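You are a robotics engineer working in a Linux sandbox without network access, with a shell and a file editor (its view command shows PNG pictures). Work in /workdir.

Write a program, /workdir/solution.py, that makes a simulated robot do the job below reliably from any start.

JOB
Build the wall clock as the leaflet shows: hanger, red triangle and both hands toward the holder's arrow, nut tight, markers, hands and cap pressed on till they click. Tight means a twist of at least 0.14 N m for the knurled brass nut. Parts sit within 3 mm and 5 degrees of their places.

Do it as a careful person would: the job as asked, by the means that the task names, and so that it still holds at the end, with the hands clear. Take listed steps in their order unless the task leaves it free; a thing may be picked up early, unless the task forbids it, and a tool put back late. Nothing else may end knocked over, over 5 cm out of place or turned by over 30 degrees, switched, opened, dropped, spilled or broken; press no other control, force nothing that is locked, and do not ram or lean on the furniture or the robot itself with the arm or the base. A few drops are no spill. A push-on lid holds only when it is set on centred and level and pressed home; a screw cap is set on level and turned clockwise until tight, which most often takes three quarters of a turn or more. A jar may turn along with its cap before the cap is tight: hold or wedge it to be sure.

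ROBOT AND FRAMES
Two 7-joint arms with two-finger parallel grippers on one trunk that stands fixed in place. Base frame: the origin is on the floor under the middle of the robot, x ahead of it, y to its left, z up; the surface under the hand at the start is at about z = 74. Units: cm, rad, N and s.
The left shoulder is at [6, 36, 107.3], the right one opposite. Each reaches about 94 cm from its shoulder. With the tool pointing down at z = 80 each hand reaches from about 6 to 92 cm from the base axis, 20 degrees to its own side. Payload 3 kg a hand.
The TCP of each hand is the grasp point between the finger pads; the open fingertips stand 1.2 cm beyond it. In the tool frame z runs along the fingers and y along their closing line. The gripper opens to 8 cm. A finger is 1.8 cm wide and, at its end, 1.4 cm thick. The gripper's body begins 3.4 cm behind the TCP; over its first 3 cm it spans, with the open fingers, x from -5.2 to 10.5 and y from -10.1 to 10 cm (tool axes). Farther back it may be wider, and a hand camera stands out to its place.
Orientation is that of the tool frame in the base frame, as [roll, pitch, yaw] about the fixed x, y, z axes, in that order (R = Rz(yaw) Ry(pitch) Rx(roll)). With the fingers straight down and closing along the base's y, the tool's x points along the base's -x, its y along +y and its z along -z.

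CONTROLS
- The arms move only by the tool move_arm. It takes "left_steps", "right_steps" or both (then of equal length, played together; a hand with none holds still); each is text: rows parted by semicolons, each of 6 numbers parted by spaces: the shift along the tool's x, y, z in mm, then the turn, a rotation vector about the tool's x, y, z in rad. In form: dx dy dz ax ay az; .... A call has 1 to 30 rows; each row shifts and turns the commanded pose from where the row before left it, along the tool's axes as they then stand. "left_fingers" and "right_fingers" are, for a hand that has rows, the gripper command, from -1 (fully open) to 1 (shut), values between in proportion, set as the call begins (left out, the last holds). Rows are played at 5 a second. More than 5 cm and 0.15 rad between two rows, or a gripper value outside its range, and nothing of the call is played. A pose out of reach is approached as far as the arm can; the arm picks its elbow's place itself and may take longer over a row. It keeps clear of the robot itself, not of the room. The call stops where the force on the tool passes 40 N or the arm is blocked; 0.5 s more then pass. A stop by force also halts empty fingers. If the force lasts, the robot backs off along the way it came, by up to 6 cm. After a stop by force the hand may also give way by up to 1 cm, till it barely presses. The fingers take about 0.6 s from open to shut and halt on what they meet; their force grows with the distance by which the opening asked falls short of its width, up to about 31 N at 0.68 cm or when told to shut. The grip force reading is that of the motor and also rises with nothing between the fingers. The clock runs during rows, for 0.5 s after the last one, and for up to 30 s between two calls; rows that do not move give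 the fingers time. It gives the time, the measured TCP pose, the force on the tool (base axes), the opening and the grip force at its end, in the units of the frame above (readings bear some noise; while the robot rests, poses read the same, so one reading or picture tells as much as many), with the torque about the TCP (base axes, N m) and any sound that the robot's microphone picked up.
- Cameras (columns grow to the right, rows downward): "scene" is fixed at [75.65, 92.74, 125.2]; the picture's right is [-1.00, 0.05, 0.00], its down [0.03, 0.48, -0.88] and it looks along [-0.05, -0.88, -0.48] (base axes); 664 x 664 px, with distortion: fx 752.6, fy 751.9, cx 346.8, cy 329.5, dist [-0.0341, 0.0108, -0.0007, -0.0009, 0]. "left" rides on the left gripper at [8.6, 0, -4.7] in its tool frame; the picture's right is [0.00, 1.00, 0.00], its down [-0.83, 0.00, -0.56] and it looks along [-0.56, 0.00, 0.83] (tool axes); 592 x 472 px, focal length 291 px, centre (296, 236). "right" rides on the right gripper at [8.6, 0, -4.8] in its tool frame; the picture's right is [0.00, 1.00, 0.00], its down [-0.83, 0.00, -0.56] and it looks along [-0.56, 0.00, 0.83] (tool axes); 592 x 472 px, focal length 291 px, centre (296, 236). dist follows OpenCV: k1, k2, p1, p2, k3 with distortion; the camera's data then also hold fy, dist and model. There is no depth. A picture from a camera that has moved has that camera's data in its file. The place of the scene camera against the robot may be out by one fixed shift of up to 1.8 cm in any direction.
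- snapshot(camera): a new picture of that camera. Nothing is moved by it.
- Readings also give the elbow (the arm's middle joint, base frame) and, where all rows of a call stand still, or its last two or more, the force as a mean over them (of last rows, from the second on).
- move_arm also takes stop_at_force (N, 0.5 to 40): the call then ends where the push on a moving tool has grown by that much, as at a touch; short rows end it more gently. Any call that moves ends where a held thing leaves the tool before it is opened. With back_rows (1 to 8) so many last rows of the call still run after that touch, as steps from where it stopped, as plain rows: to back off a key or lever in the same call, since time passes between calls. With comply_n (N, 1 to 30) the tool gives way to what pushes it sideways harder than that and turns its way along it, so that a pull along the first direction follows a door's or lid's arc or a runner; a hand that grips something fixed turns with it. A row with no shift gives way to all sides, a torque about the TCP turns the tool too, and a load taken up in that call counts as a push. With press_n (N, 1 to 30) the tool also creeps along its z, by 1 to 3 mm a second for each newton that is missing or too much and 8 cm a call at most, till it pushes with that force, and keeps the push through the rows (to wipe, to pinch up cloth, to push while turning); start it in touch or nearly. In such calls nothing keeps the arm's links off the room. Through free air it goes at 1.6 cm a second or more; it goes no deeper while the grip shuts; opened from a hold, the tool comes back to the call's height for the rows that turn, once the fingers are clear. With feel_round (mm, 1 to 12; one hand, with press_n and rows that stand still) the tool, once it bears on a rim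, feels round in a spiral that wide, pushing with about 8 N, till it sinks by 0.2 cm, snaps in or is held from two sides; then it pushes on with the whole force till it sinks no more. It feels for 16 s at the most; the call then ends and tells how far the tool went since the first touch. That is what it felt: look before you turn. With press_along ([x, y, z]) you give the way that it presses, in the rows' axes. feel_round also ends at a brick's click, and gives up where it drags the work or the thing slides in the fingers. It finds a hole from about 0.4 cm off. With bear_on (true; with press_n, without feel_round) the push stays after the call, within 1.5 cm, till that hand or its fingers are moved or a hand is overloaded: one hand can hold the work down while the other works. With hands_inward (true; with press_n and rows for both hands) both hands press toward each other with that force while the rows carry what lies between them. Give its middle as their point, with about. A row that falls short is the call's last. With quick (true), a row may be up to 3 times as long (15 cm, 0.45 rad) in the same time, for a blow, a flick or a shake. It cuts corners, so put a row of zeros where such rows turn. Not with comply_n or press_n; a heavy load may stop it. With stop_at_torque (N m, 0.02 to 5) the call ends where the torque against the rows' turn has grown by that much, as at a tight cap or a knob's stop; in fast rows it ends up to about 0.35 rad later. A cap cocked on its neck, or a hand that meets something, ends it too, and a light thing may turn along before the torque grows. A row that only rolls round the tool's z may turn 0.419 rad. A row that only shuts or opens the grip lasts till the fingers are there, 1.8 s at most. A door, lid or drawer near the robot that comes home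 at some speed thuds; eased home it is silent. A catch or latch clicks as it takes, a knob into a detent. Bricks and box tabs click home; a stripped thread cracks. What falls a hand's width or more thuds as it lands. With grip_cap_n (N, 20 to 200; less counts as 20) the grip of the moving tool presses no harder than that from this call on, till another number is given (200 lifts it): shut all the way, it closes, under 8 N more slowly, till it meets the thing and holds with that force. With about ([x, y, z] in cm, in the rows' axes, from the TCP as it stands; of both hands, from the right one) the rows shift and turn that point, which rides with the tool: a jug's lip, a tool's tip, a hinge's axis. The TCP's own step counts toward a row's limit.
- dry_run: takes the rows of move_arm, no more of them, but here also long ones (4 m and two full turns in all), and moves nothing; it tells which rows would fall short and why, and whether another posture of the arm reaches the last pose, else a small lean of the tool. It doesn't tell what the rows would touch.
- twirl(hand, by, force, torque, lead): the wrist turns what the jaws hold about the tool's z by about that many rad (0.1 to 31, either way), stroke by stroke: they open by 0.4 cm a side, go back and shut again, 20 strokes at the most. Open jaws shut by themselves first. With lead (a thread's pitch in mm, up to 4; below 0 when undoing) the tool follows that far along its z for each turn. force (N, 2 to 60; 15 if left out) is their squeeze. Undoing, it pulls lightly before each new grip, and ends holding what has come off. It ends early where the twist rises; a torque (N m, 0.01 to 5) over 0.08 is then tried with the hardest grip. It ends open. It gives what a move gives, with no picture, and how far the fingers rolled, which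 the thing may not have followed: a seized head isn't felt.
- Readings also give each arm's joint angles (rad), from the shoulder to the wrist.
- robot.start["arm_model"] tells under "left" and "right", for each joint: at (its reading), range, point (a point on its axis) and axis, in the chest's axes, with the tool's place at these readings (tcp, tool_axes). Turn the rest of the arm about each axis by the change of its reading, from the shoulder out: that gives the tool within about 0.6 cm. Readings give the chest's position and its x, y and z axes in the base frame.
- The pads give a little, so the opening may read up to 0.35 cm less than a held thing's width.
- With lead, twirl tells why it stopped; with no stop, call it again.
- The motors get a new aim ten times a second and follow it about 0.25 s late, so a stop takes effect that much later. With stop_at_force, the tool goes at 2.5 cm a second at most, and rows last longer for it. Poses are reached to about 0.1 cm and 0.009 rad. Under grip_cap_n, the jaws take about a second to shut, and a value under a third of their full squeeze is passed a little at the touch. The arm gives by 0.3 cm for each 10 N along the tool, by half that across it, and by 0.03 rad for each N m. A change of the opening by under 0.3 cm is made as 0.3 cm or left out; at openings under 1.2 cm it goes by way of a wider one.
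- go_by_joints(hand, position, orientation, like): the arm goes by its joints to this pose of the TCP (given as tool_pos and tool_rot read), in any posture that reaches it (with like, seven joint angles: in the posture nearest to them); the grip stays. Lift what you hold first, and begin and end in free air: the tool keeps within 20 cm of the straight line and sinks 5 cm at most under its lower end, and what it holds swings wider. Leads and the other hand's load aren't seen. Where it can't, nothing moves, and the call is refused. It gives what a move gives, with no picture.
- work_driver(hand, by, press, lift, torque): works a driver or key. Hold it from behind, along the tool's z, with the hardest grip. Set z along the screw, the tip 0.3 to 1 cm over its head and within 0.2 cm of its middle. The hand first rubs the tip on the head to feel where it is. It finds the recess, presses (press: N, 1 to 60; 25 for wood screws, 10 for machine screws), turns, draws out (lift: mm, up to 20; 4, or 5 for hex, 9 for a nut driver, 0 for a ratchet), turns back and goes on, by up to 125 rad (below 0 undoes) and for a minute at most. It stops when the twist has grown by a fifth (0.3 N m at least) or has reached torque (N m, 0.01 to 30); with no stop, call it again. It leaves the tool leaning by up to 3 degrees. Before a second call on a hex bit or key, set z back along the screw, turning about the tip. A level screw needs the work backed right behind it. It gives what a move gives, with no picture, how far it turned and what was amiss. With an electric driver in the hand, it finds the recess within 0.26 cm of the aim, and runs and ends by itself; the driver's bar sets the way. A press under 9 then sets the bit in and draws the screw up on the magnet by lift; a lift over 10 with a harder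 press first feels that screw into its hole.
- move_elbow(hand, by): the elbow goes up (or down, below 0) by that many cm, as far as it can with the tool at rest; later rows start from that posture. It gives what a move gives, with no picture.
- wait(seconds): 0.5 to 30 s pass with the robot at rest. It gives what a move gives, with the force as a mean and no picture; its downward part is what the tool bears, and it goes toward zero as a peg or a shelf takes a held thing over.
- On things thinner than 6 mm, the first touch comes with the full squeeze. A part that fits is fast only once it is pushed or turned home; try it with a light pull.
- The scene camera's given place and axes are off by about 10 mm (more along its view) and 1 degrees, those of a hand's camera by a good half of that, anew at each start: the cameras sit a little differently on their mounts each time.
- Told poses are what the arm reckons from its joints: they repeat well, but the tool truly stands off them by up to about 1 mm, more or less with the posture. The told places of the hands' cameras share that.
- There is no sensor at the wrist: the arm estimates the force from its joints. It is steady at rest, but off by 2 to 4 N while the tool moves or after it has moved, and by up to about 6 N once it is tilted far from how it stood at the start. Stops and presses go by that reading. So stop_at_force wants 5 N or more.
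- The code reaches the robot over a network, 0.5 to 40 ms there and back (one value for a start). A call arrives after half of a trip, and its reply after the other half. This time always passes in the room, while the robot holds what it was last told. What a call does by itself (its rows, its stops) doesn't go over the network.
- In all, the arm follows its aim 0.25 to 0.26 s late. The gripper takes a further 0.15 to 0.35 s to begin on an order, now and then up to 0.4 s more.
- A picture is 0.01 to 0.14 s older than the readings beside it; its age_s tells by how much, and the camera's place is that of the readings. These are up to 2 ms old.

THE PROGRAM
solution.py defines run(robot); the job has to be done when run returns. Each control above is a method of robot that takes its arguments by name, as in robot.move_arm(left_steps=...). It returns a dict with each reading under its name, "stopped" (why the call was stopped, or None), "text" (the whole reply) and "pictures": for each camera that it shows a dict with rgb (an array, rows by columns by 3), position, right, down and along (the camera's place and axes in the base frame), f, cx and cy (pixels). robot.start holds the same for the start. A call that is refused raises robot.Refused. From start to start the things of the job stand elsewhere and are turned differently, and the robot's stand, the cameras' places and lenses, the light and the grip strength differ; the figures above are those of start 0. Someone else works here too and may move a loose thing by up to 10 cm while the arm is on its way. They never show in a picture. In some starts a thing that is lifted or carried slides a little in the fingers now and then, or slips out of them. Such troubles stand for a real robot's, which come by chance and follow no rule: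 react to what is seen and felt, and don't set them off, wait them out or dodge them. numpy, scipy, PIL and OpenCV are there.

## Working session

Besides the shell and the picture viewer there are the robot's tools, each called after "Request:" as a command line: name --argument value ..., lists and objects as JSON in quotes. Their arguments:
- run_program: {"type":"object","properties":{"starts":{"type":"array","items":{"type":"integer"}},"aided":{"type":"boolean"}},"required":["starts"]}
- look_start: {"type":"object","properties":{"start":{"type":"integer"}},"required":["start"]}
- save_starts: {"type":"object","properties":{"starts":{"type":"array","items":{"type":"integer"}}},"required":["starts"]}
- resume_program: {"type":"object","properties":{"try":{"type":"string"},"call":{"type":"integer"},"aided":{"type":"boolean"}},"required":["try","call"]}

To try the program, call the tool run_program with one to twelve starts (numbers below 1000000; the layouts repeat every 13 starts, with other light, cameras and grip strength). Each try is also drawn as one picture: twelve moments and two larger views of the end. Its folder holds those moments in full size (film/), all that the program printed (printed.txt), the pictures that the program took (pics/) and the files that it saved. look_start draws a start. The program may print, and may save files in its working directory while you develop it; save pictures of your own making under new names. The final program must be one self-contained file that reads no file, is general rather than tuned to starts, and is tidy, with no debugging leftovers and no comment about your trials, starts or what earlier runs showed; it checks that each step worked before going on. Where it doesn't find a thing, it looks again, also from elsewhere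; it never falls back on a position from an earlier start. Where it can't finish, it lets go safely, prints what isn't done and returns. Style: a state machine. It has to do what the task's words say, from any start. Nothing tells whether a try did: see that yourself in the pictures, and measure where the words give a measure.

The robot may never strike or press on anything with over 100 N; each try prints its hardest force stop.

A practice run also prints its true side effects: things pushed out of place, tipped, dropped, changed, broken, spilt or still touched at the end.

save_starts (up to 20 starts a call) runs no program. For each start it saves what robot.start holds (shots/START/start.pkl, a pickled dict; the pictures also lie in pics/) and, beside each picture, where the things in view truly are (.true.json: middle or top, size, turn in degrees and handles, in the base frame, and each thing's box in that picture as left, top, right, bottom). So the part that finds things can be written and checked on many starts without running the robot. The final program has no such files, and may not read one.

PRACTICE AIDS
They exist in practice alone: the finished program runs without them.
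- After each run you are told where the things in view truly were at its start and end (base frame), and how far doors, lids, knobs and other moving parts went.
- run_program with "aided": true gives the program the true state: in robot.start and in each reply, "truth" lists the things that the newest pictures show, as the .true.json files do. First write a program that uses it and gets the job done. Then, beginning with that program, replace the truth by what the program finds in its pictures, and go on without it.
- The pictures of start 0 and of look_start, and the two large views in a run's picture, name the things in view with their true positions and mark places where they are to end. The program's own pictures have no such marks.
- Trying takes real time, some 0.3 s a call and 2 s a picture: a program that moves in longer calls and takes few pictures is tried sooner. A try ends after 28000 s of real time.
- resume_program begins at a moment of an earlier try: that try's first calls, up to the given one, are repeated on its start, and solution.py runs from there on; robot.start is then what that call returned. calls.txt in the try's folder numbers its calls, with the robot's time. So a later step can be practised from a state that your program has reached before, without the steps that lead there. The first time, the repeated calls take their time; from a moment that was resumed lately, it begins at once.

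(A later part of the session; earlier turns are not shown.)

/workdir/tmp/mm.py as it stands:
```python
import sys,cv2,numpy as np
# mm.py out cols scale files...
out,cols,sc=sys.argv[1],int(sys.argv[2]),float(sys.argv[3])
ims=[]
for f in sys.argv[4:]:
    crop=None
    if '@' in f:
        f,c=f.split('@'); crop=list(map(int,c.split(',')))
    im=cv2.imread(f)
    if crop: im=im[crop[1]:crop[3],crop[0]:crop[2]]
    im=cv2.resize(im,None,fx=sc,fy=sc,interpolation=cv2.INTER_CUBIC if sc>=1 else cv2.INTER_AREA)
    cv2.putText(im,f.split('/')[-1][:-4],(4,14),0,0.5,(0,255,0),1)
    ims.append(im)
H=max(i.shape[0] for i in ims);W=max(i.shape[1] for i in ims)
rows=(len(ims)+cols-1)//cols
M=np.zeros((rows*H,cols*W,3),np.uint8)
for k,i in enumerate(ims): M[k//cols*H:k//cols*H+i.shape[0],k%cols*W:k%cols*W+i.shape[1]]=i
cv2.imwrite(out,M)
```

View /workdir/tmp/a.png

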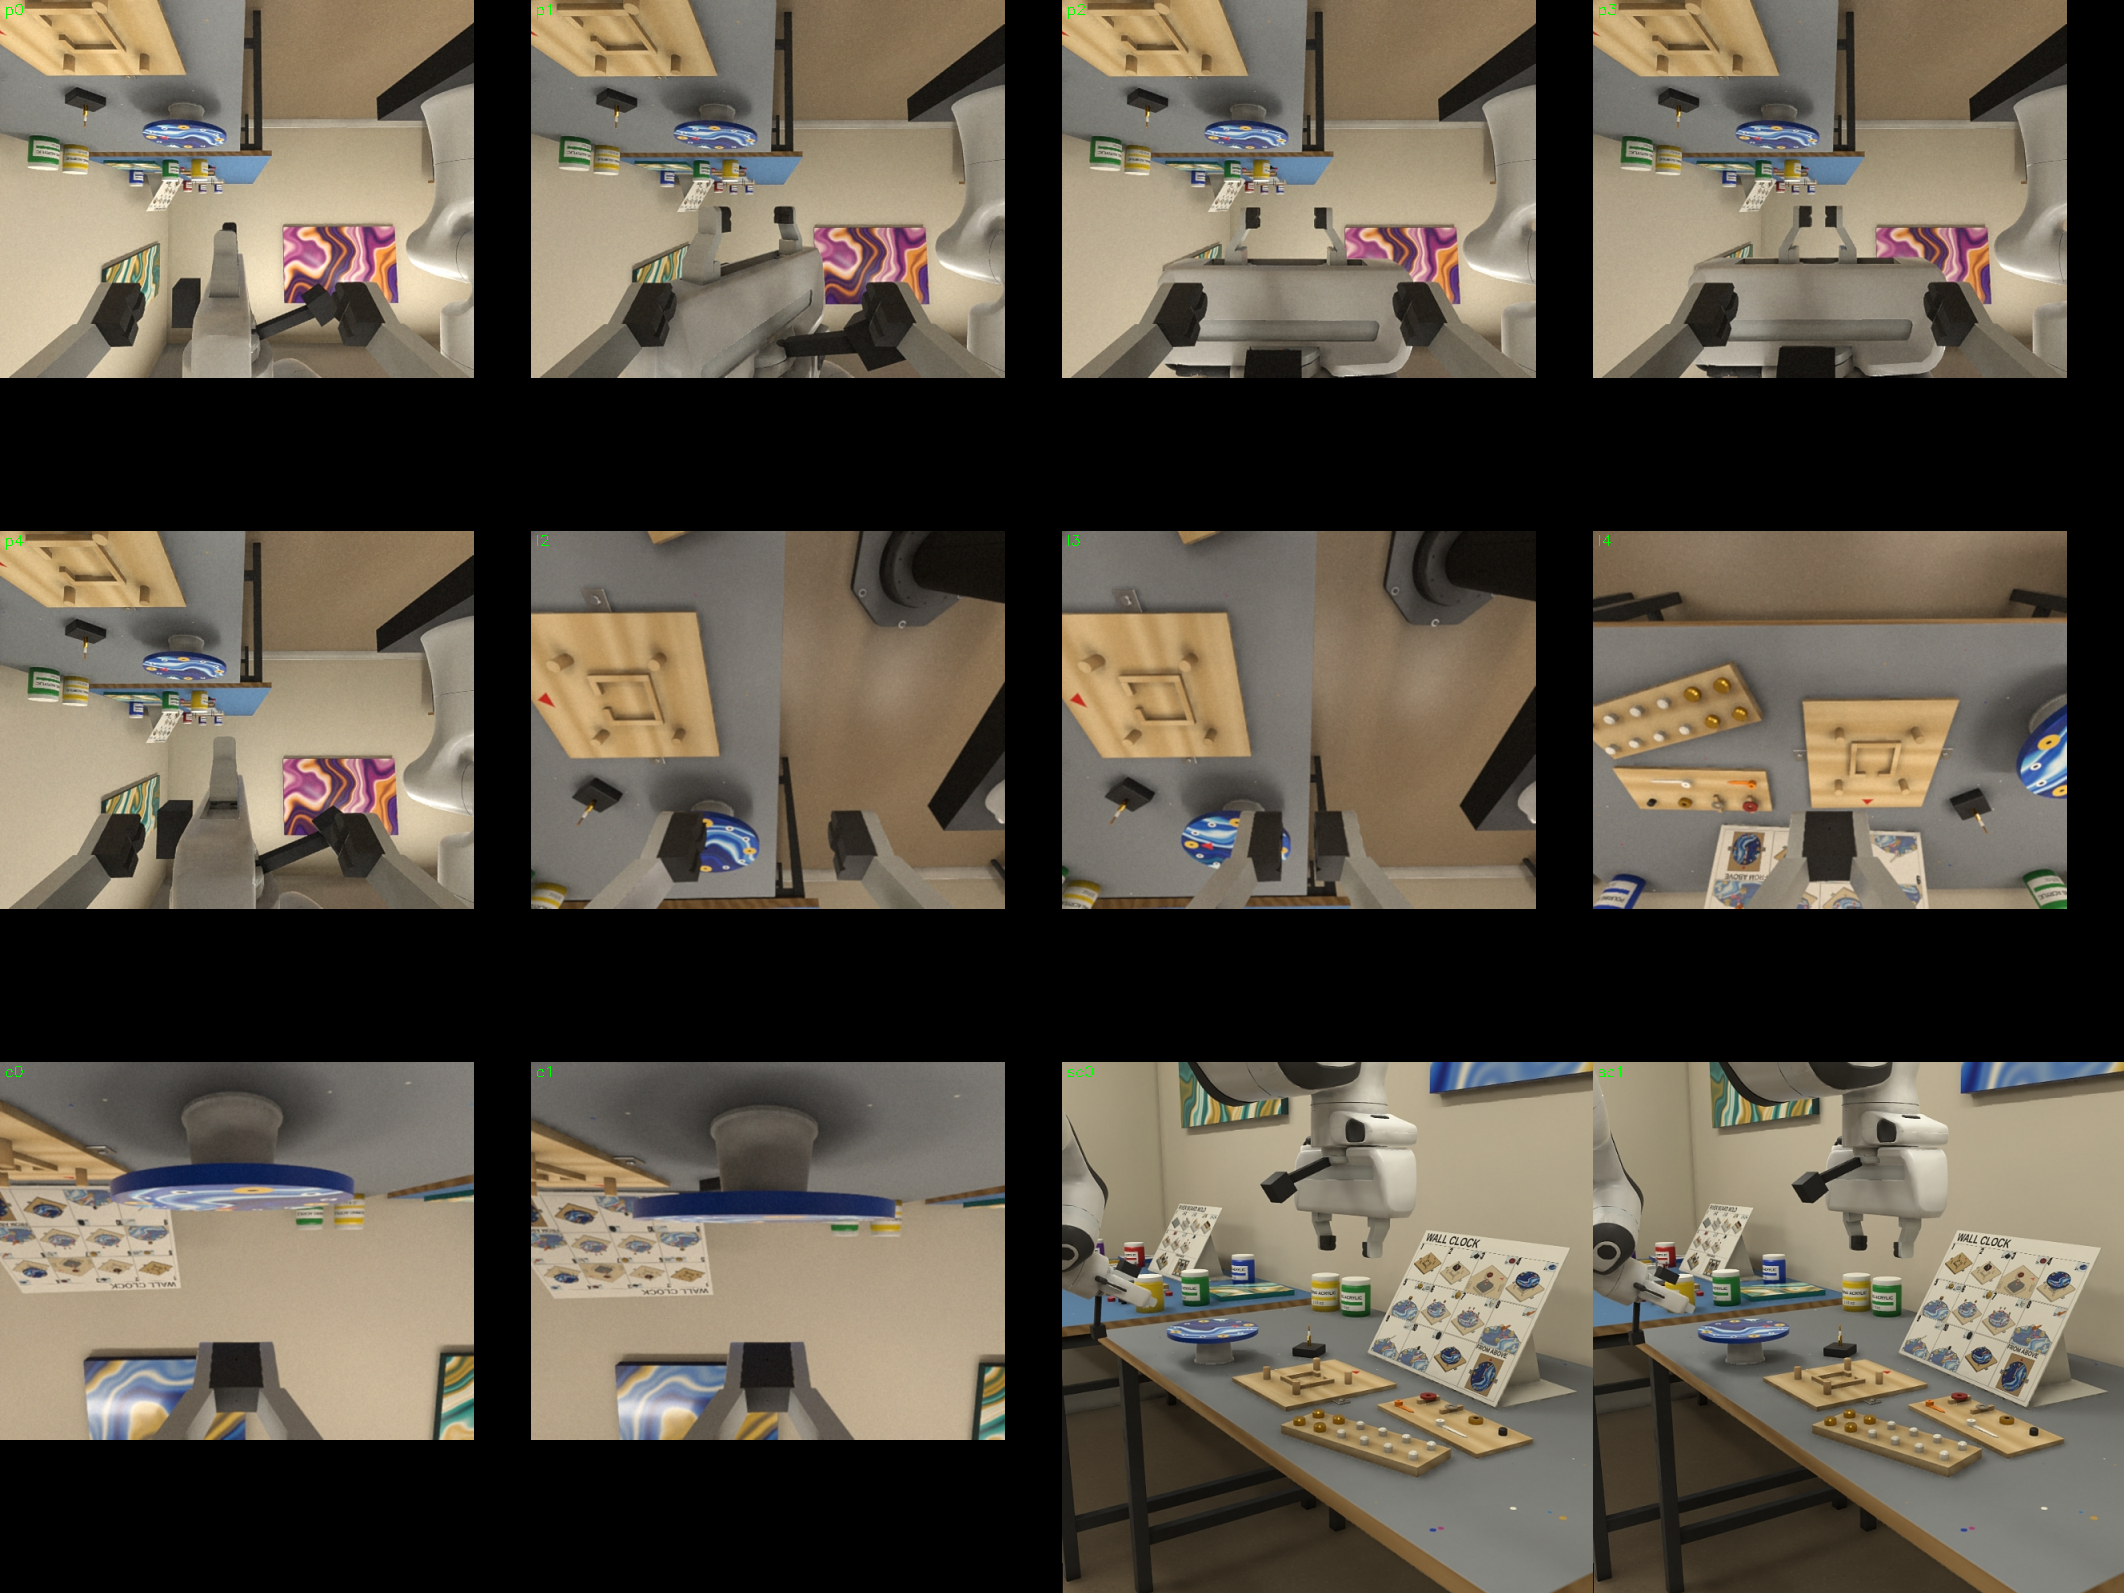

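```bash
cd /workdir; R=runs/004_start8; head -30 $R/printed.txt; python3 tmp/mm.py tmp/a.png 2 5 $R/p2.png@200,240,360,340 $R/p0.png@200,260,430,420 $R/l3.png@210,335,390,460 $R/p1.png@190,240,360,350
```

```text
left go [70 15 86] -> [69.99 14.98 85.96] ang 0.0021 None [-2.5, 0.2, -0.5] t 1.7 []
wait [69.98, 14.99, 85.98] [-3.142, 0.0, 3.142] [-2.9, 0.7, 0.4] 2.8
wait [69.99, 14.99, 85.98] [-3.142, 0.0, 3.142] [-2.9, 0.8, 0.4] 4.3
wait [69.99, 14.99, 85.98] [-3.142, 0.0, 3.142] [-2.9, 0.8, 0.3] 6.8
zero [69.99, 14.99, 85.98] [-3.142, 0.0, 3.142] [-3.0, 0.8, 0.3] 7.5
zero [69.99, 14.99, 85.98] [-3.142, 0.0, 3.142] [-2.9, 0.8, 0.4] 8.3
zero [69.99, 14.99, 85.98] [-3.142, 0.0, 3.142] [-3.0, 0.8, 0.3] 9.0
x.2 [69.99, 14.99, 85.98] [-3.142, 0.0, 3.142] [-3.0, 0.8, 0.4] 9.8
x.2 [69.99, 14.99, 85.98] [-3.142, 0.0, 3.142] [-3.0, 0.8, 0.4] 10.5
x.2 [69.99, 14.99, 85.98] [-3.142, 0.0, 3.142] [-3.0, 0.9, 0.4] 11.3
x.2 [69.99, 14.99, 85.98] [-3.142, 0.0, 3.142] [-2.9, 0.9, 0.4] 12.0
x.2 [69.89, 15.05, 85.98] [-3.142, 0.0, 3.142] [-3.6, 1.1, 0.7] 12.7
x.2 [69.89, 15.04, 85.99] [-3.142, 0.0, 3.142] [-3.4, 1.1, 0.7] 13.5
y.5 [69.89, 15.05, 85.98] [-3.142, 0.0, 3.142] [-3.5, 1.1, 0.6] 14.2
y.5 [69.89, 15.05, 85.99] [-3.142, 0.0, 3.142] [-3.5, 1.0, 0.7] 15.0
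y.5 [69.87, 15.19, 85.98] [-3.142, 0.0, 3.142] [-3.2, 1.3, 0.9] 15.7
y.5 [69.87, 15.17, 85.99] [-3.142, 0.0, 3.142] [-3.3, 1.4, 0.9] 16.4
y.5 [69.92, 15.3, 86.0] [-3.142, 0.0, 3.142] [-3.5, 1.7, 0.7] 17.2
y.5 [69.91, 15.29, 85.99] [-3.142, 0.0, 3.142] [-3.5, 1.7, 0.7] 17.9
z+10 [69.89, 15.29, 85.03] [-3.142, 0.0, 3.142] [-2.5, 1.3, -0.1] 18.7
z-10 [69.85, 15.32, 85.99] [-3.142, 0.0, 3.142] [-2.0, 1.3, -0.3] 19.4
z+10 [69.85, 15.31, 85.08] [-3.142, 0.0, 3.142] [-0.8, 1.5, -0.1] 20.1
z-10 [69.82, 15.33, 86.0] [-3.142, 0.0, 3.142] [-2.8, 1.7, -0.7] 20.9
z+10 [69.89, 15.29, 85.02] [-3.142, 0.0, 3.142] [-3.8, 0.3, -0.7] 21.6
z-10 [69.86, 15.35, 86.02] [-3.142, 0.0, 3.142] [-3.4, 0.8, 0.3] 22.4
z+10 w [69.89, 15.31, 84.99] [-3.142, 0.0, 3.142] [-1.5, 1.4, 0.8] 23.9
z-10 w [69.89, 15.32, 85.99] [-3.142, 0.0, 3.142] [-2.4, 1.2, -1.6] 25.5
z+10 w [69.92, 15.32, 85.03] [-3.142, 0.0, 3.142] [-1.9, -0.3, -0.5] 27.0
z-10 w [69.91, 15.33, 86.01] [-3.142, 0.0, 3.142] [-2.4, -0.3, -1.5] 28.5
z+10 w [69.92, 15.32, 84.98] [-3.142, 0.0, 3.142] [-1.4, -1.1, -0.3] 30.1
```

View /workdir/tmp/a.png

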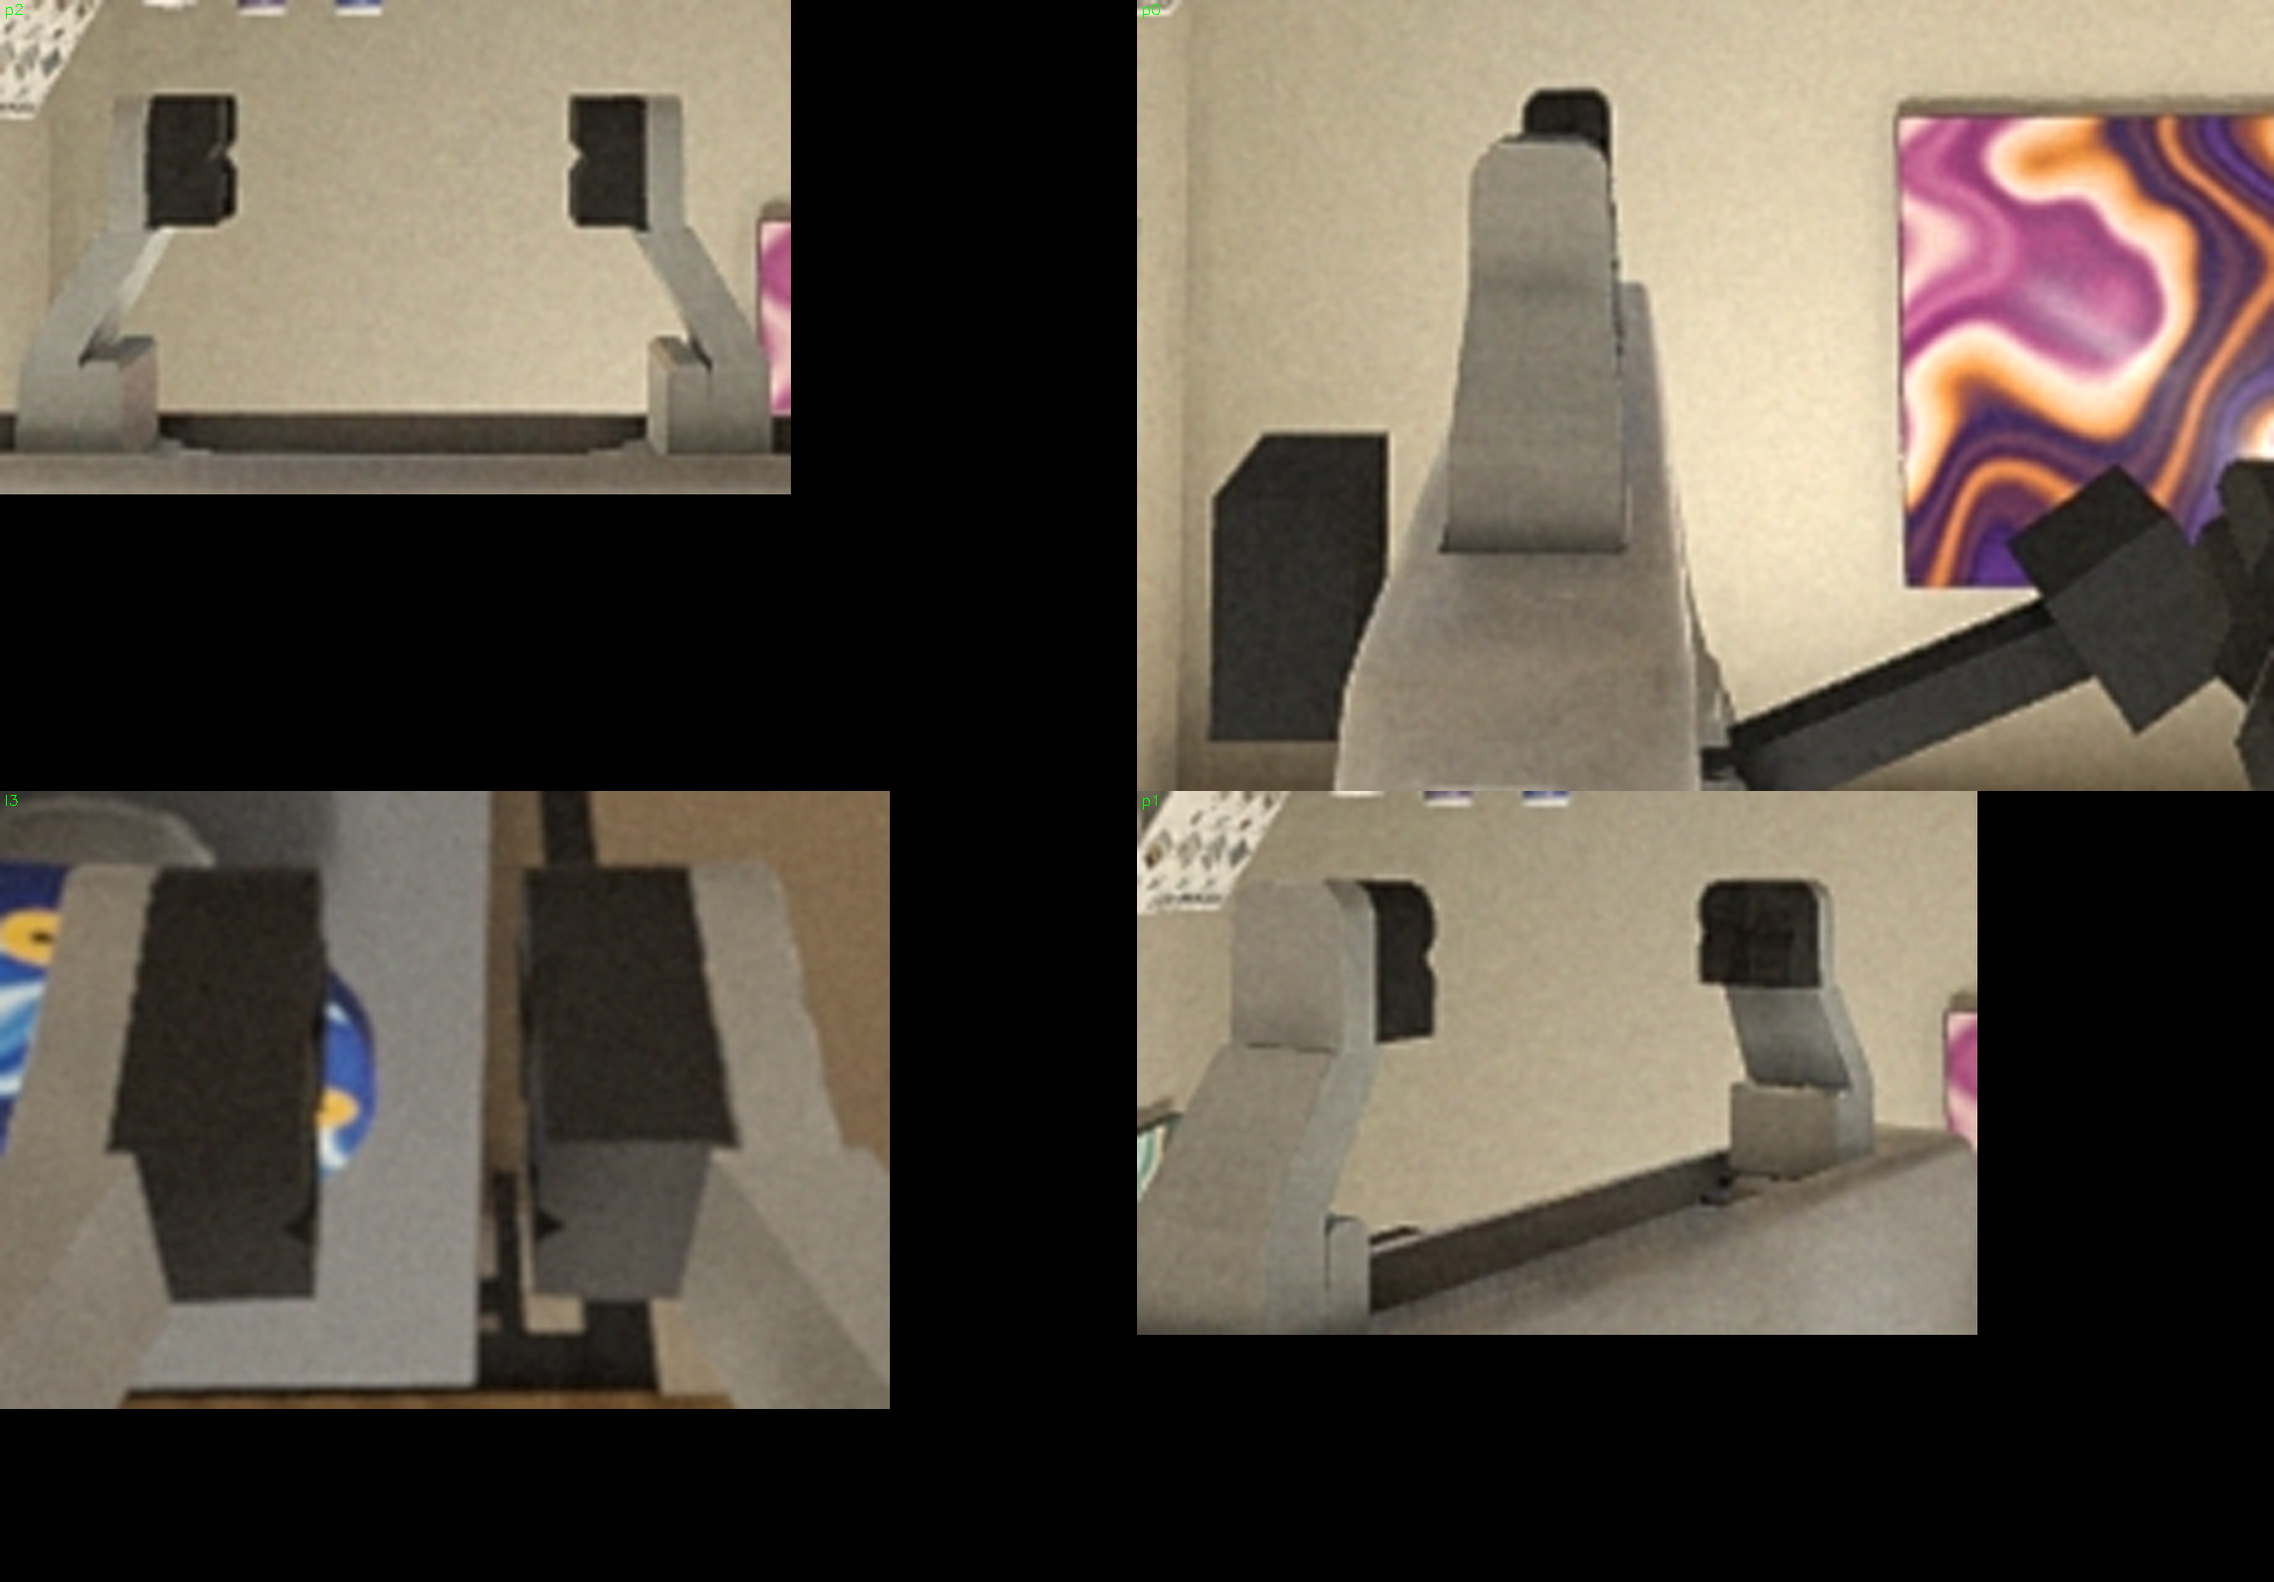

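```bash
cd /workdir; cat > tmp/base1.py <<'E'
import numpy as np, cv2, pickle, time
from scipy.spatial.transform import Rotation as Rot
np.set_printoptions(precision=3,suppress=True,linewidth=160)
def rpy(r): return Rot.from_euler('xyz', r).as_matrix()
def rv(*v): return Rot.from_rotvec(v).as_matrix()
def att(a,lean=0.,roll=0.):
    return rv(0,0,a)@np.diag([1.,-1,-1])@rv(0,lean,0)@rv(roll,0,0)
SH={'left':np.array([6,36,107.3]),'right':np.array([6,-36,107.3])}
def az(h,p): return np.arctan2(p[1]-SH[h][1],p[0]-SH[h][0])
def stretch(h,p,R):
    d=SH[h]-(np.array(p)-20.7*R[:,2]); hh=d@R[:,2]; rho=np.sqrt(d@d-hh*hh)
    return np.hypot(rho-8.8,hh)
class Bot:
    def __init__(s, robot):
        s.r=robot; s.last=robot.start; s.cmd={}; s.ang={}
        for h in SH:
            s.cmd[h]=s.pose(h); s.sync(h,True)
    def sync(s,h,first=False):
        p,R=s.pose(h); s.cmd[h]=(p,R)
        a=np.arctan2(R[0,1],-R[1,1]); lean=np.arctan2(R[2,0],-R[2,2]); roll=-np.arcsin(R[2,1])
        q7=s.last[h+'_joint angles'][6]
        ref=az(h,p)+(np.pi+q7 if h=='left' else -np.pi-q7)
        a+=2*np.pi*np.round((ref-a)/2/np.pi)
        s.ang[h]=np.array([a,lean,roll])
    def pose(s,h):
        return np.array(s.last[h+'_tool_pos'],float), rpy(s.last[h+'_tool_rot'])
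    def rows(s,h,p,ang,n=None,step=4.5):
        p0,R0=s.cmd[h]; a0=s.ang[h]; p=np.array(p,float); ang=np.array(ang,float)
        if n is None: n=max(1,int(np.ceil(max(np.linalg.norm(p-p0)/step,np.linalg.norm(ang-a0)/0.13))))
        out=[];Rc=R0
        for i in range(1,n+1):
            Rn=att(*(a0+(ang-a0)*i/n))
            out.append(list(Rc.T@(p-p0)/n*10)+list(Rot.from_matrix(Rc.T@Rn).as_rotvec())); Rc=Rn
        s.cmd[h]=(p,Rc); s.ang[h]=ang
        return out
    def txt(s,rows): return '; '.join(' '.join('%.5f'%v for v in r) for r in rows)
    def call(s,name,**k):
        s.last=getattr(s.r,name)(**k); return s.last
    def extra(s):
        return ' | '.join(l for l in s.last['text'].split('\n') if not l.startswith(('left_','right_','chest','t:','left joints','right joints')))
    def go(s,h,p,a=None,lean=None,roll=0.,fingers=None,step=4.5,hold=0,**k):
        ang=[s.ang[h][0] if a is None else a,s.ang[h][1] if lean is None else lean,roll]
        rows=s.rows(h,p,ang,step=step)+[[0]*6]*hold; R=s.cmd[h][1]
        while rows:
            A={h+'_steps':s.txt(rows[:30])}; rows=rows[30:]
            if fingers is not None: A[h+'_fingers']=fingers
            s.call('move_arm',**A,**k)
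            if s.last['stopped']: break
        p1,R1=s.pose(h); e=np.linalg.norm(Rot.from_matrix(R1.T@R).as_rotvec())
        print(h[0],'go',np.round(p,2),np.round(ang,2),'err',p1-p,'%.4f'%e,'str %.1f'%stretch(h,p,R),s.last['stopped'],'F',s.last[h+'_wrist_force'],'op',s.last[h+'_opening'],s.last[h+'_grasp_force'],'t',s.last['t'],s.extra())
        if s.last['stopped'] or 'press_n' in k or np.linalg.norm(p1-p)>0.3 or e>0.02: s.sync(h)
    def shot(s,cam,name):
        r=s.r.snapshot(camera=cam)
        pic=r['pictures'][cam]
        d={k:v for k,v in r.items() if k!='pictures'}; d['pic']=pic; d['cam']=cam; d['last']={k:v for k,v in s.last.items() if k!='pictures'}
        pickle.dump(d,open(name+'.pkl','wb')); cv2.imwrite(name+'.png',pic['rgb'][:,:,::-1])
        return r
    def look(s,h,target,dist,a,lean=0.,roll=0.,name=None,off=0.,**k):
        R=att(a,lean,roll)
        cam=np.array([8.6,0,-4.7]); al=rv(0,off,0)@np.array([-.56,0,.83])
        s.go(h,np.array(target)-R@(cam+al*dist),a,lean,roll,hold=2,**k)
        if name: return s.shot(h,name)
E
cat tmp/base1.py > solution.py; cat >> solution.py <<'E'
def run(robot):
    b=Bot(robot); pi=np.pi
    H=[71.5,14.5,75]
    for h,sg in (('left',1),('right',-1)):
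        a0=az(h,H); k=0
        V=[(pi,28,0,0,0),(pi,20,.0,0,-0.1),(pi,22,-.3,0,0),(2.4,24,0,0.2,0),(1.6,25,0.1,-0.2*sg,0),(1.6,20,0,0,0),(.8,22,.3,0,0),(0,28,0.3,0,0),(0,20,0.4,0,0),(0,24,0.55,0,-0.2),(-.3,22,0.35,0.15,0)]
        if h=='right': V=[(pi,28,-.2,0,0),(pi,22,-.2,0,-0.1),(pi,25,-.35,0,0),(2.4,26,-.2,0.2,0),(1.6,25,0.1,0.3,0),(.8,22,.4,0.2,0),(0,28,0.4,0,0),(0,20,0.4,0,0),(0,24,0.55,0,-0.2),(-.3,22,0.45,-0.15,0)]
        for (da,d,lean,roll,off) in V:
            b.look(h,H,d,a0+sg*da,lean,roll,'%s_h%02d'%(h,k),off); k+=1
        for k,f in enumerate((-0.5,0,0.4,0.7,1)):
            b.go(h,b.cmd[h][0],roll=b.ang[h][2],fingers=f,hold=7); b.shot(h,'%s_f%d'%(h,k))
        b.go(h,b.cmd[h][0],fingers=-1,hold=5)
        if h=='left':
            D=[63.3,42.1,81]; k=0
            b.go(h,[66,25,95],0,.3)
            for (a,d,lean) in [(0,22,.5),(0,17,.4),(.8,20,.2),(1.6,20,0),(2.4,20,0),(pi,20,0),(pi,20,-.3)]:
                b.look(h,D,d,a,lean,0,'left_d%02d'%k); k+=1
            M=[80.4,40.3,77.5]; k=0
            b.go(h,[70,40,95])
            for (a,d,lean) in [(pi,17,-.1),(2.2,16,0),(1.2,16,0),(.3,16,0.3),(0,16,.55),(-.4,16,.1)]:
                b.look(h,M,d,a,lean,0,'left_m%02d'%k); k+=1
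            b.go(h,[55,45,105],0.5,0)
        else:
            b.go(h,[65,0,92])
            k=0
            for T in ([80,-8,75.3],[80,-14,75.3],[80,-22,75.3],[66,-9,75.6],[64,-21,75.6]):
                for (da,d,lean,off) in [(0,17,.5,0),(0,11.5,.35,-.25),(-.9,12,.2,-.2),(-pi,12,-.2,-.2)][::(1 if k//4%2==0 else -1)]:
                    b.go(h,b.cmd[h][0]+[-2,0,3])
                    b.look(h,T,d,az(h,T)+da,lean,0,'right_t%02d'%k,off); k+=1
E
```

```text
(no output)
```

Request:
run_program --starts '[0]'

```text
start 0: the program ran to its end; ended at 167 s after 154 calls; force stops 0; side effects: none; picture: runs/005_start0/film.png
truly, at the start (base frame, cm): clock movement middle [80.4, 40.3, 77.4], turned -22.0 degrees; red rubber spacer middle [83.4, -7.6, 75.8], turned -92.0 degrees; blue resin dial middle [63.3, 42.1, 80.5], turned -84.0 degrees; steel washer middle [83.3, -13.6, 75.7], turned -92.0 degrees; knurled brass nut middle [83.1, -19.6, 75.2], turned -92.0 degrees; large gold marker middle [64.7, -4.8, 75.6], turned -100.0 degrees; large gold marker middle [63.9, -9.0, 75.6], turned -100.0 degrees; large gold marker middle [69.0, -5.6, 75.6], turned -100.0 degrees; large gold marker middle [68.2, -9.8, 75.6], turned -100.0 degrees; small white marker middle [63.1, -13.1, 75.6], turned -100.0 degrees; small white marker middle [62.4, -17.2, 75.6], turned -100.0 degrees; small white marker middle [61.6, -21.4, 75.6], turned -100.0 degrees; small white marker middle [60.9, -25.5, 75.6], turned -100.0 degrees; small white marker middle [67.5, -13.9, 75.6], turned -100.0 degrees; small white marker middle [66.7, -18.0, 75.6], turned -100.0 degrees; small white marker middle [65.9, -22.2, 75.6], turned -100.0 degrees
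truly, at the end (base frame, cm): clock movement middle [80.4, 40.3, 77.4], turned -22.0 degrees; red rubber spacer middle [83.4, -7.6, 75.8], turned -92.0 degrees; blue resin dial middle [63.3, 42.1, 80.5], turned -84.0 degrees; steel washer middle [83.3, -13.6, 75.7], turned -92.0 degrees; knurled brass nut middle [83.1, -19.6, 75.2], turned -92.0 degrees; large gold marker middle [64.7, -4.8, 75.6], turned -100.0 degrees; large gold marker middle [63.9, -9.0, 75.6], turned -100.0 degrees; large gold marker middle [69.0, -5.6, 75.6], turned -100.0 degrees; large gold marker middle [68.2, -9.8, 75.6], turned -100.0 degrees; small white marker middle [63.1, -13.1, 75.6], turned -100.0 degrees; small white marker middle [62.4, -17.2, 75.6], turned -100.0 degrees; small white marker middle [61.6, -21.4, 75.6], turned -100.0 degrees; small white marker middle [60.9, -25.5, 75.6], turned -100.0 degrees; small white marker middle [67.5, -13.9, 75.6], turned -100.0 degrees; small white marker middle [66.7, -18.0, 75.6], turned -100.0 degrees; small white marker middle [65.9, -22.2, 75.6], turned -100.0 degrees
r [ 0.026 -0.017 -0.025] 0.0037 str 64.3 None F [0.0, -0.3, -0.1] op 8.01 0.0 t 135.4 
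r go [ 77.41 -21.49  81.95] [-0.71  0.2   0.  ] err [ 0.016 -0.007 -0.175] 0.0051 str 62.0 None F [1.2, -0.1, -0.1] op 8.01 0.0 t 136.2 
r go [ 79.31 -22.13  78.96] [-2.95 -0.2   0.  ] err [ 0.064 -0.019 -0.009] 0.0025 str 62.6 None F [-0.6, 0.1, -0.6] op 8.01 0.1 t 140.7 
r go [ 77.31 -22.13  81.96] [-2.95 -0.2   0.  ] err [ 0.044 -0.089 -0.049] 0.0041 str 60.3 None F [0.7, 0.6, -0.6] op 8.01 0.1 t 141.6 
r go [65.36 -9.29 79.26] [-2.72 -0.2   0.  ] err [ 0.064 -0.02  -0.059] 0.0019 str 53.2 None F [2.1, -1.1, -0.2] op 8.01 0.0 t 143.3 
r go [63.36 -9.29 82.26] [-2.72 -0.2   0.  ] err [ 0.134 -0.18  -0.159] 0.0032 str 51.0 None F [1.6, 0.6, -1.5] op 8.01 0.1 t 144.0 
r go [65.31 -8.64 79.25] [-0.48  0.2   0.  ] err [ 0.088 -0.066 -0.155] 0.0019 str 54.8 None F [0.7, 0.2, -0.2] op 8.01 0.1 t 148.5 
r go [63.31 -8.64 82.25] [-0.48  0.2   0.  ] err [ 0.028 -0.126 -0.125] 0.0012 str 52.7 None F [1.6, -0.3, -2.2] op 8.01 0.0 t 149.3 
r go [65.08 -9.42 78.38] [0.42 0.35 0.  ] err [ 0.033 -0.065 -0.096] 0.0041 str 51.0 None F [1.3, -0.3, 0.1] op 8.01 0.1 t 151.8 
r go [63.08 -9.42 81.38] [0.42 0.35 0.  ] err [ 0.043 -0.075 -0.166] 0.0073 str 48.5 None F [1.8, -0.1, -0.7] op 8.01 0.1 t 152.5 
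r go [ 62.62 -10.52  84.3 ] [0.42 0.5  0.  ] err [ 0.068 -0.    -0.089] 0.0033 str 45.4 None F [2.1, 0.5, 0.0] op 8.01 0.1 t 153.8 
r go [ 60.62 -10.52  87.3 ] [0.42 0.5  0.  ] err [ 0.118 -0.14  -0.129] 0.0037 str 43.1 None F [2.2, -0.7, -1.2] op 8.01 0.2 t 154.6 
r go [ 60.41 -21.93  84.3 ] [0.25 0.5  0.  ] err [ 0.076 -0.033 -0.069] 0.0052 str 39.6 None F [1.6, 0.8, 0.7] op 8.01 0.0 t 156.1 
r go [ 58.41 -21.93  87.3 ] [0.25 0.5  0.  ] err [-0.014  0.007  0.001] 0.0048 str 37.1 None F [2.3, -0.5, -0.8] op 8.01 0.0 t 156.9 
r go [ 63.02 -21.25  78.38] [0.25 0.35 0.  ] err [ 0.07  -0.017 -0.106] 0.0037 str 45.3 None F [0.4, 0.4, 0.2] op 8.01 0.0 t 158.4 
r go [ 61.02 -21.25  81.38] [0.25 0.35 0.  ] err [ 0.08  -0.017 -0.116] 0.0041 str 42.7 None F [2.1, -0.8, -1.0] op 8.01 0.1 t 159.3 
r go [ 63.38 -20.53  79.25] [-0.65  0.2   0.  ] err [ 0.068  0.033 -0.075] 0.0023 str 49.0 None F [-0.7, -0.5, -0.7] op 8.01 0.0 t 161.8 
r go [ 61.38 -20.53  82.25] [-0.65  0.2   0.  ] err [ 0.038 -0.047 -0.095] 0.0026 str 46.7 None F [0.5, 0.6, -0.7] op 8.01 0.0 t 162.7 
r go [ 63.32 -21.18  79.26] [-2.89 -0.2   0.  ] err [ 0.063 -0.003 -0.079] 0.0031 str 47.4 None F [2.0, 1.1, -0.7] op 8.01 0.0 t 167.2
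```

```bash
cd /workdir; R=$(ls -d runs/* | tail -1); cut -c1-170 $R/printed.txt | head -50
```

```text
l go [64.77 16.71 93.54] [2.82 0.   0.  ] err [-0.033 -0.098  0.07 ] 0.0045 str 53.5 None F [0.6, 0.2, 0.5] op 8.01 0.0 t 1.8 
l go [67.51 15.81 85.7 ] [2.82 0.   0.  ] err [ 0.032 -0.07   0.021] 0.0045 str 55.9 None F [0.6, 0.6, 2.0] op 8.01 0.1 t 3.1 
l go [64.32 16.86 86.86] [ 2.82 -0.3   0.  ] err [ 0.034 -0.058  0.075] 0.0037 str 47.0 None F [0.2, 1.4, 1.7] op 8.01 0.0 t 4.6 
l go [71.76 20.2  89.92] [2.08 0.   0.2 ] err [-0.025 -0.081 -0.007] 0.0029 str 62.2 None F [1.1, 0.3, 0.2] op 8.01 0.0 t 7.0 
l go [69.52 19.05 91.19] [ 1.28  0.1  -0.2 ] err [-0.033 -0.072  0.029] 0.0040 str 53.0 None F [0.0, 0.4, 0.6] op 8.01 0.0 t 9.3 
l go [72.24 16.99 86.9 ] [1.28 0.   0.  ] err [-0.028 -0.063  0.05 ] 0.0031 str 60.1 None F [0.9, 1.0, 0.1] op 8.01 0.1 t 10.7 
l go [71.1  14.29 89.05] [0.48 0.3  0.  ] err [-0.028 -0.089  0.066] 0.0041 str 55.9 None F [0.2, 0.6, 0.5] op 8.01 0.1 t 13.0 
l go [72.72 14.1  94.8 ] [-0.32  0.3   0.  ] err [-0.071 -0.089  0.076] 0.0025 str 55.9 None F [0.9, 0.8, 0.9] op 8.01 0.1 t 15.4 
l go [69.37 15.2  86.97] [-0.32  0.4   0.  ] err [-0.002 -0.078  0.087] 0.0031 str 50.7 None F [0.1, 1.0, 0.4] op 8.01 0.1 t 16.7 
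l go [72.37 14.21 89.82] [-0.32  0.55  0.  ] err [ 0.016 -0.053  0.111] 0.0024 str 51.7 None F [0.2, 0.0, 1.0] op 8.01 0.1 t 18.1 
l go [69.43 13.49 88.87] [-0.62  0.35  0.15] err [ 0.032 -0.096  0.11 ] 0.0044 str 51.6 None F [1.4, -0.3, 1.2] op 8.01 0.1 t 19.8 
l go [69.43 13.49 88.87] [-0.62  0.35  0.15] err [ 0.022 -0.086  0.12 ] 0.0044 str 51.6 None F [1.4, 0.0, 1.1] op 6.0 0.0 t 22.3 
l go [69.43 13.49 88.87] [-0.62  0.35  0.15] err [ 0.032 -0.086  0.12 ] 0.0044 str 51.6 None F [1.5, -0.2, 1.2] op 3.99 0.0 t 24.9 
l go [69.43 13.49 88.87] [-0.62  0.35  0.15] err [ 0.022 -0.086  0.12 ] 0.0044 str 51.6 None F [1.5, -0.1, 1.0] op 2.4 0.0 t 27.4 
l go [69.43 13.49 88.87] [-0.62  0.35  0.15] err [ 0.022 -0.086  0.12 ] 0.0044 str 51.6 None F [1.4, -0.1, 1.1] op 1.2 0.1 t 29.8 
l go [69.43 13.49 88.87] [-0.62  0.35  0.15] err [ 0.032 -0.086  0.12 ] 0.0044 str 51.6 None F [1.5, 0.0, 1.0] op 0.0 24.7 t 32.3 
l go [69.43 13.49 88.87] [-0.62  0.35  0.  ] err [ 0.032 -0.066  0.02 ] 0.0023 str 52.2 None F [0.1, 0.6, 1.5] op 8.01 0.1 t 34.3 
l go [66 25 95] [0.  0.3 0. ] err [ 0.   -0.07  0.04] 0.0076 str 46.8 None F [1.3, 0.0, 1.0] op 8.01 0.0 t 35.8 
l go [60.06 42.1  94.68] [0.  0.5 0. ] err [0.016 0.    0.037] 0.0019 str 36.8 None F [-0.7, 1.0, 1.6] op 8.01 0.1 t 37.8 
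l go [60.48 42.1  90.03] [0.  0.4 0. ] err [-0.013 -0.07   0.045] 0.0052 str 38.7 None F [-0.5, 0.2, 1.0] op 8.01 0.0 t 39.2 
l go [63.43 42.23 93.18] [0.8 0.2 0. ] err [-0.038 -0.022  0.021] 0.0034 str 46.2 None F [-0.2, 0.7, 2.0] op 8.01 0.2 t 41.5 
l go [63.22 44.7  92.9 ] [1.6 0.  0. ] err [ 0.016 -0.049  0.02 ] 0.0016 str 49.5 None F [0.7, 0.1, 1.9] op 8.01 0.0 t 43.9 
l go [61.38 43.86 92.9 ] [2.4 0.  0. ] err [ 0.027 -0.036  0.06 ] 0.0054 str 47.6 None F [0.5, 2.3, 2.6] op 8.01 0.1 t 46.2 
l go [60.7 42.1 92.9] [3.14 0.   0.  ] err [-0.02  0.01  0.08] 0.0060 str 46.7 None F [2.2, 1.7, 0.6] op 8.01 0.1 t 48.4 
l go [57.3 42.1 91.6] [ 3.14 -0.3   0.  ] err [ 0.001 -0.04   0.03 ] 0.0066 str 37.2 None F [0.9, -1.2, 1.7] op 8.01 0.1 t 49.9 
l go [70 40 95] [ 3.14 -0.3   0.  ] err [-0.01  0.05  0.03] 0.0082 str 49.9 None F [-0.5, 1.4, 1.7] op 8.01 0.1 t 51.1 
l go [78.55 40.3  86.77] [ 3.14 -0.1   0.  ] err [-0.015 -0.08   0.029] 0.0041 str 61.9 None F [1.3, 0.7, -0.1] op 8.01 0.1 t 52.6 
l go [80.19 40.59 86.08] [2.2 0.  0. ] err [ 0.002 -0.051  0.03 ] 0.0019 str 65.5 None F [0.3, 0.2, 2.3] op 8.01 0.1 t 55.1 
l go [80.53 40.64 86.08] [1.2 0.  0. ] err [-0.05  -0.056  0.04 ] 0.0039 str 65.9 None F [0.5, 2.3, 1.2] op 8.01 0.1 t 57.7 
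l go [78.31 39.65 85.8 ] [0.3 0.3 0. ] err [-0.026 -0.072  0.057] 0.0026 str 58.2 None F [1.3, 0.7, 1.5] op 8.01 0.0 t 60.2 
l go [76.22 40.3  85.  ] [0.   0.55 0.  ] err [-0.042 -0.06   0.047] 0.0049 str 52.9 None F [0.5, 0.7, 0.9] op 8.01 0.1 t 62.0 
l go [79.94 40.49 86.07] [-0.4  0.1  0. ] err [-0.011 -0.074  0.097] 0.0041 str 63.5 None F [1.7, 0.1, 1.9] op 8.01 0.2 t 63.9 
l go [ 55  45 105] [0.5 0.  0. ] err [ 0.   -0.06  0.09] 0.0043 str 45.0 None F [1.3, -0.1, 2.4] op 8.01 0.0 t 66.2 
r go [63.09  8.01 91.76] [-2.48 -0.2   0.  ] err [ 0.012 -0.004 -0.004] 0.0019 str 59.4 None F [0.6, 0.0, -0.5] op 8.01 0.0 t 68.7 
r go [65.32  9.74 85.91] [-2.48 -0.2   0.  ] err [0.06  0.035 0.014] 0.0019 str 62.2 None F [1.9, -1.7, 0.3] op 8.01 0.1 t 70.1 
r go [63.12  8.04 88.23] [-2.48 -0.35  0.  ] err [-0.014 -0.012 -0.015] 0.0041 str 56.8 None F [2.1, 0.2, 0.1] op 8.01 0.0 t 71.4 
r go [66.63  6.08 90.03] [-1.74 -0.2   0.2 ] err [ 0.04  -0.023 -0.03 ] 0.0022 str 59.6 None F [-0.9, 0.4, -2.0] op 8.01 0.1 t 73.8 
r go [69.92  8.6  90.8 ] [-0.94  0.1   0.3 ] err [ 0.073  0.025 -0.046] 0.0018 str 63.4 None F [0.6, -1.6, 0.5] op 8.01 0.0 t 76.1 
r go [69.38 12.08 88.69] [-0.14  0.4   0.2 ] err [ 0.065  0.037 -0.049] 0.0033 str 63.2 None F [0.8, -0.8, 0.6] op 8.01 0.1 t 78.5 
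r go [70.95 14.07 94.83] [0.66 0.4  0.  ] err [ 0.043 -0.023 -0.044] 0.0025 str 65.9 None F [2.0, -0.5, -0.8] op 8.01 0.0 t 80.8 
r go [69.73 13.13 86.97] [0.66 0.4  0.  ] err [ 0.013 -0.043 -0.023] 0.0033 str 64.5 None F [1.7, -0.1, 0.4] op 8.01 0.0 t 82.2 
r go [72.23 15.06 89.82] [0.66 0.55 0.  ] err [ 0.042 -0.041  0.011] 0.0014 str 65.5 None F [0.8, -0.7, -1.4] op 8.01 0.0 t 83.5 
r go [68.41 13.64 88.69] [ 0.96  0.45 -0.15] err [ 0.026  0.021 -0.031] 0.0073 str 62.6 None F [2.6, -0.3, 0.4] op 8.01 0.0 t 85.0 
r go [68.41 13.64 88.69] [ 0.96  0.45 -0.15] err [ 0.026  0.021 -0.031] 0.0073 str 62.6 None F [2.6, -0.2, 0.3] op 6.0 0.1 t 87.4 
r go [68.41 13.64 88.69] [ 0.96  0.45 -0.15] err [ 0.026  0.021 -0.031] 0.0073 str 62.6 None F [2.7, -0.2, 0.5] op 3.99 0.2 t 89.9 
r go [68.41 13.64 88.69] [ 0.96  0.45 -0.15] err [ 0.026  0.021 -0.031] 0.0073 str 62.6 None F [2.7, -0.1, 0.4] op 2.4 0.0 t 92.5 
r go [68.41 13.64 88.69] [ 0.96  0.45 -0.15] err [ 0.026  0.021 -0.031] 0.0073 str 62.6 None F [2.7, -0.1, 0.4] op 1.2 0.1 t 94.8 
r go [68.41 13.64 88.69] [ 0.96  0.45 -0.15] err [ 0.026  0.021 -0.031] 0.0073 str 62.6 None F [2.6, -0.2, 0.4] op 0.0 24.4 t 97.2 
r go [68.41 13.64 88.69] [0.96 0.45 0.  ] err [ 0.016 -0.019  0.009] 0.0032 str 63.2 None F [1.8, 0.5, -0.6] op 8.01 0.1 t 99.1 
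r go [65  0 92] [0.96 0.45 0.  ] err [ 0.07  0.03 -0.01] 0.0021 str 52.9 None F [2.4, 1.6, -0.3] op 8.01 0.2 t 100.4 
```

```bash
cd /workdir; R=runs/005_start0; python3 tmp/mm.py tmp/a.png 5 0.66 $R/right_t*.png;  python3 tmp/mm.py tmp/b.png 5 0.66 $R/left_m*.png $R/left_d0{0,1,3}.png $R/left_h0{1,4,7,8,9}.png $R/right_h0{0,4,6,7,8}.png $R/right_f3.png
```

```text
(no output)
```

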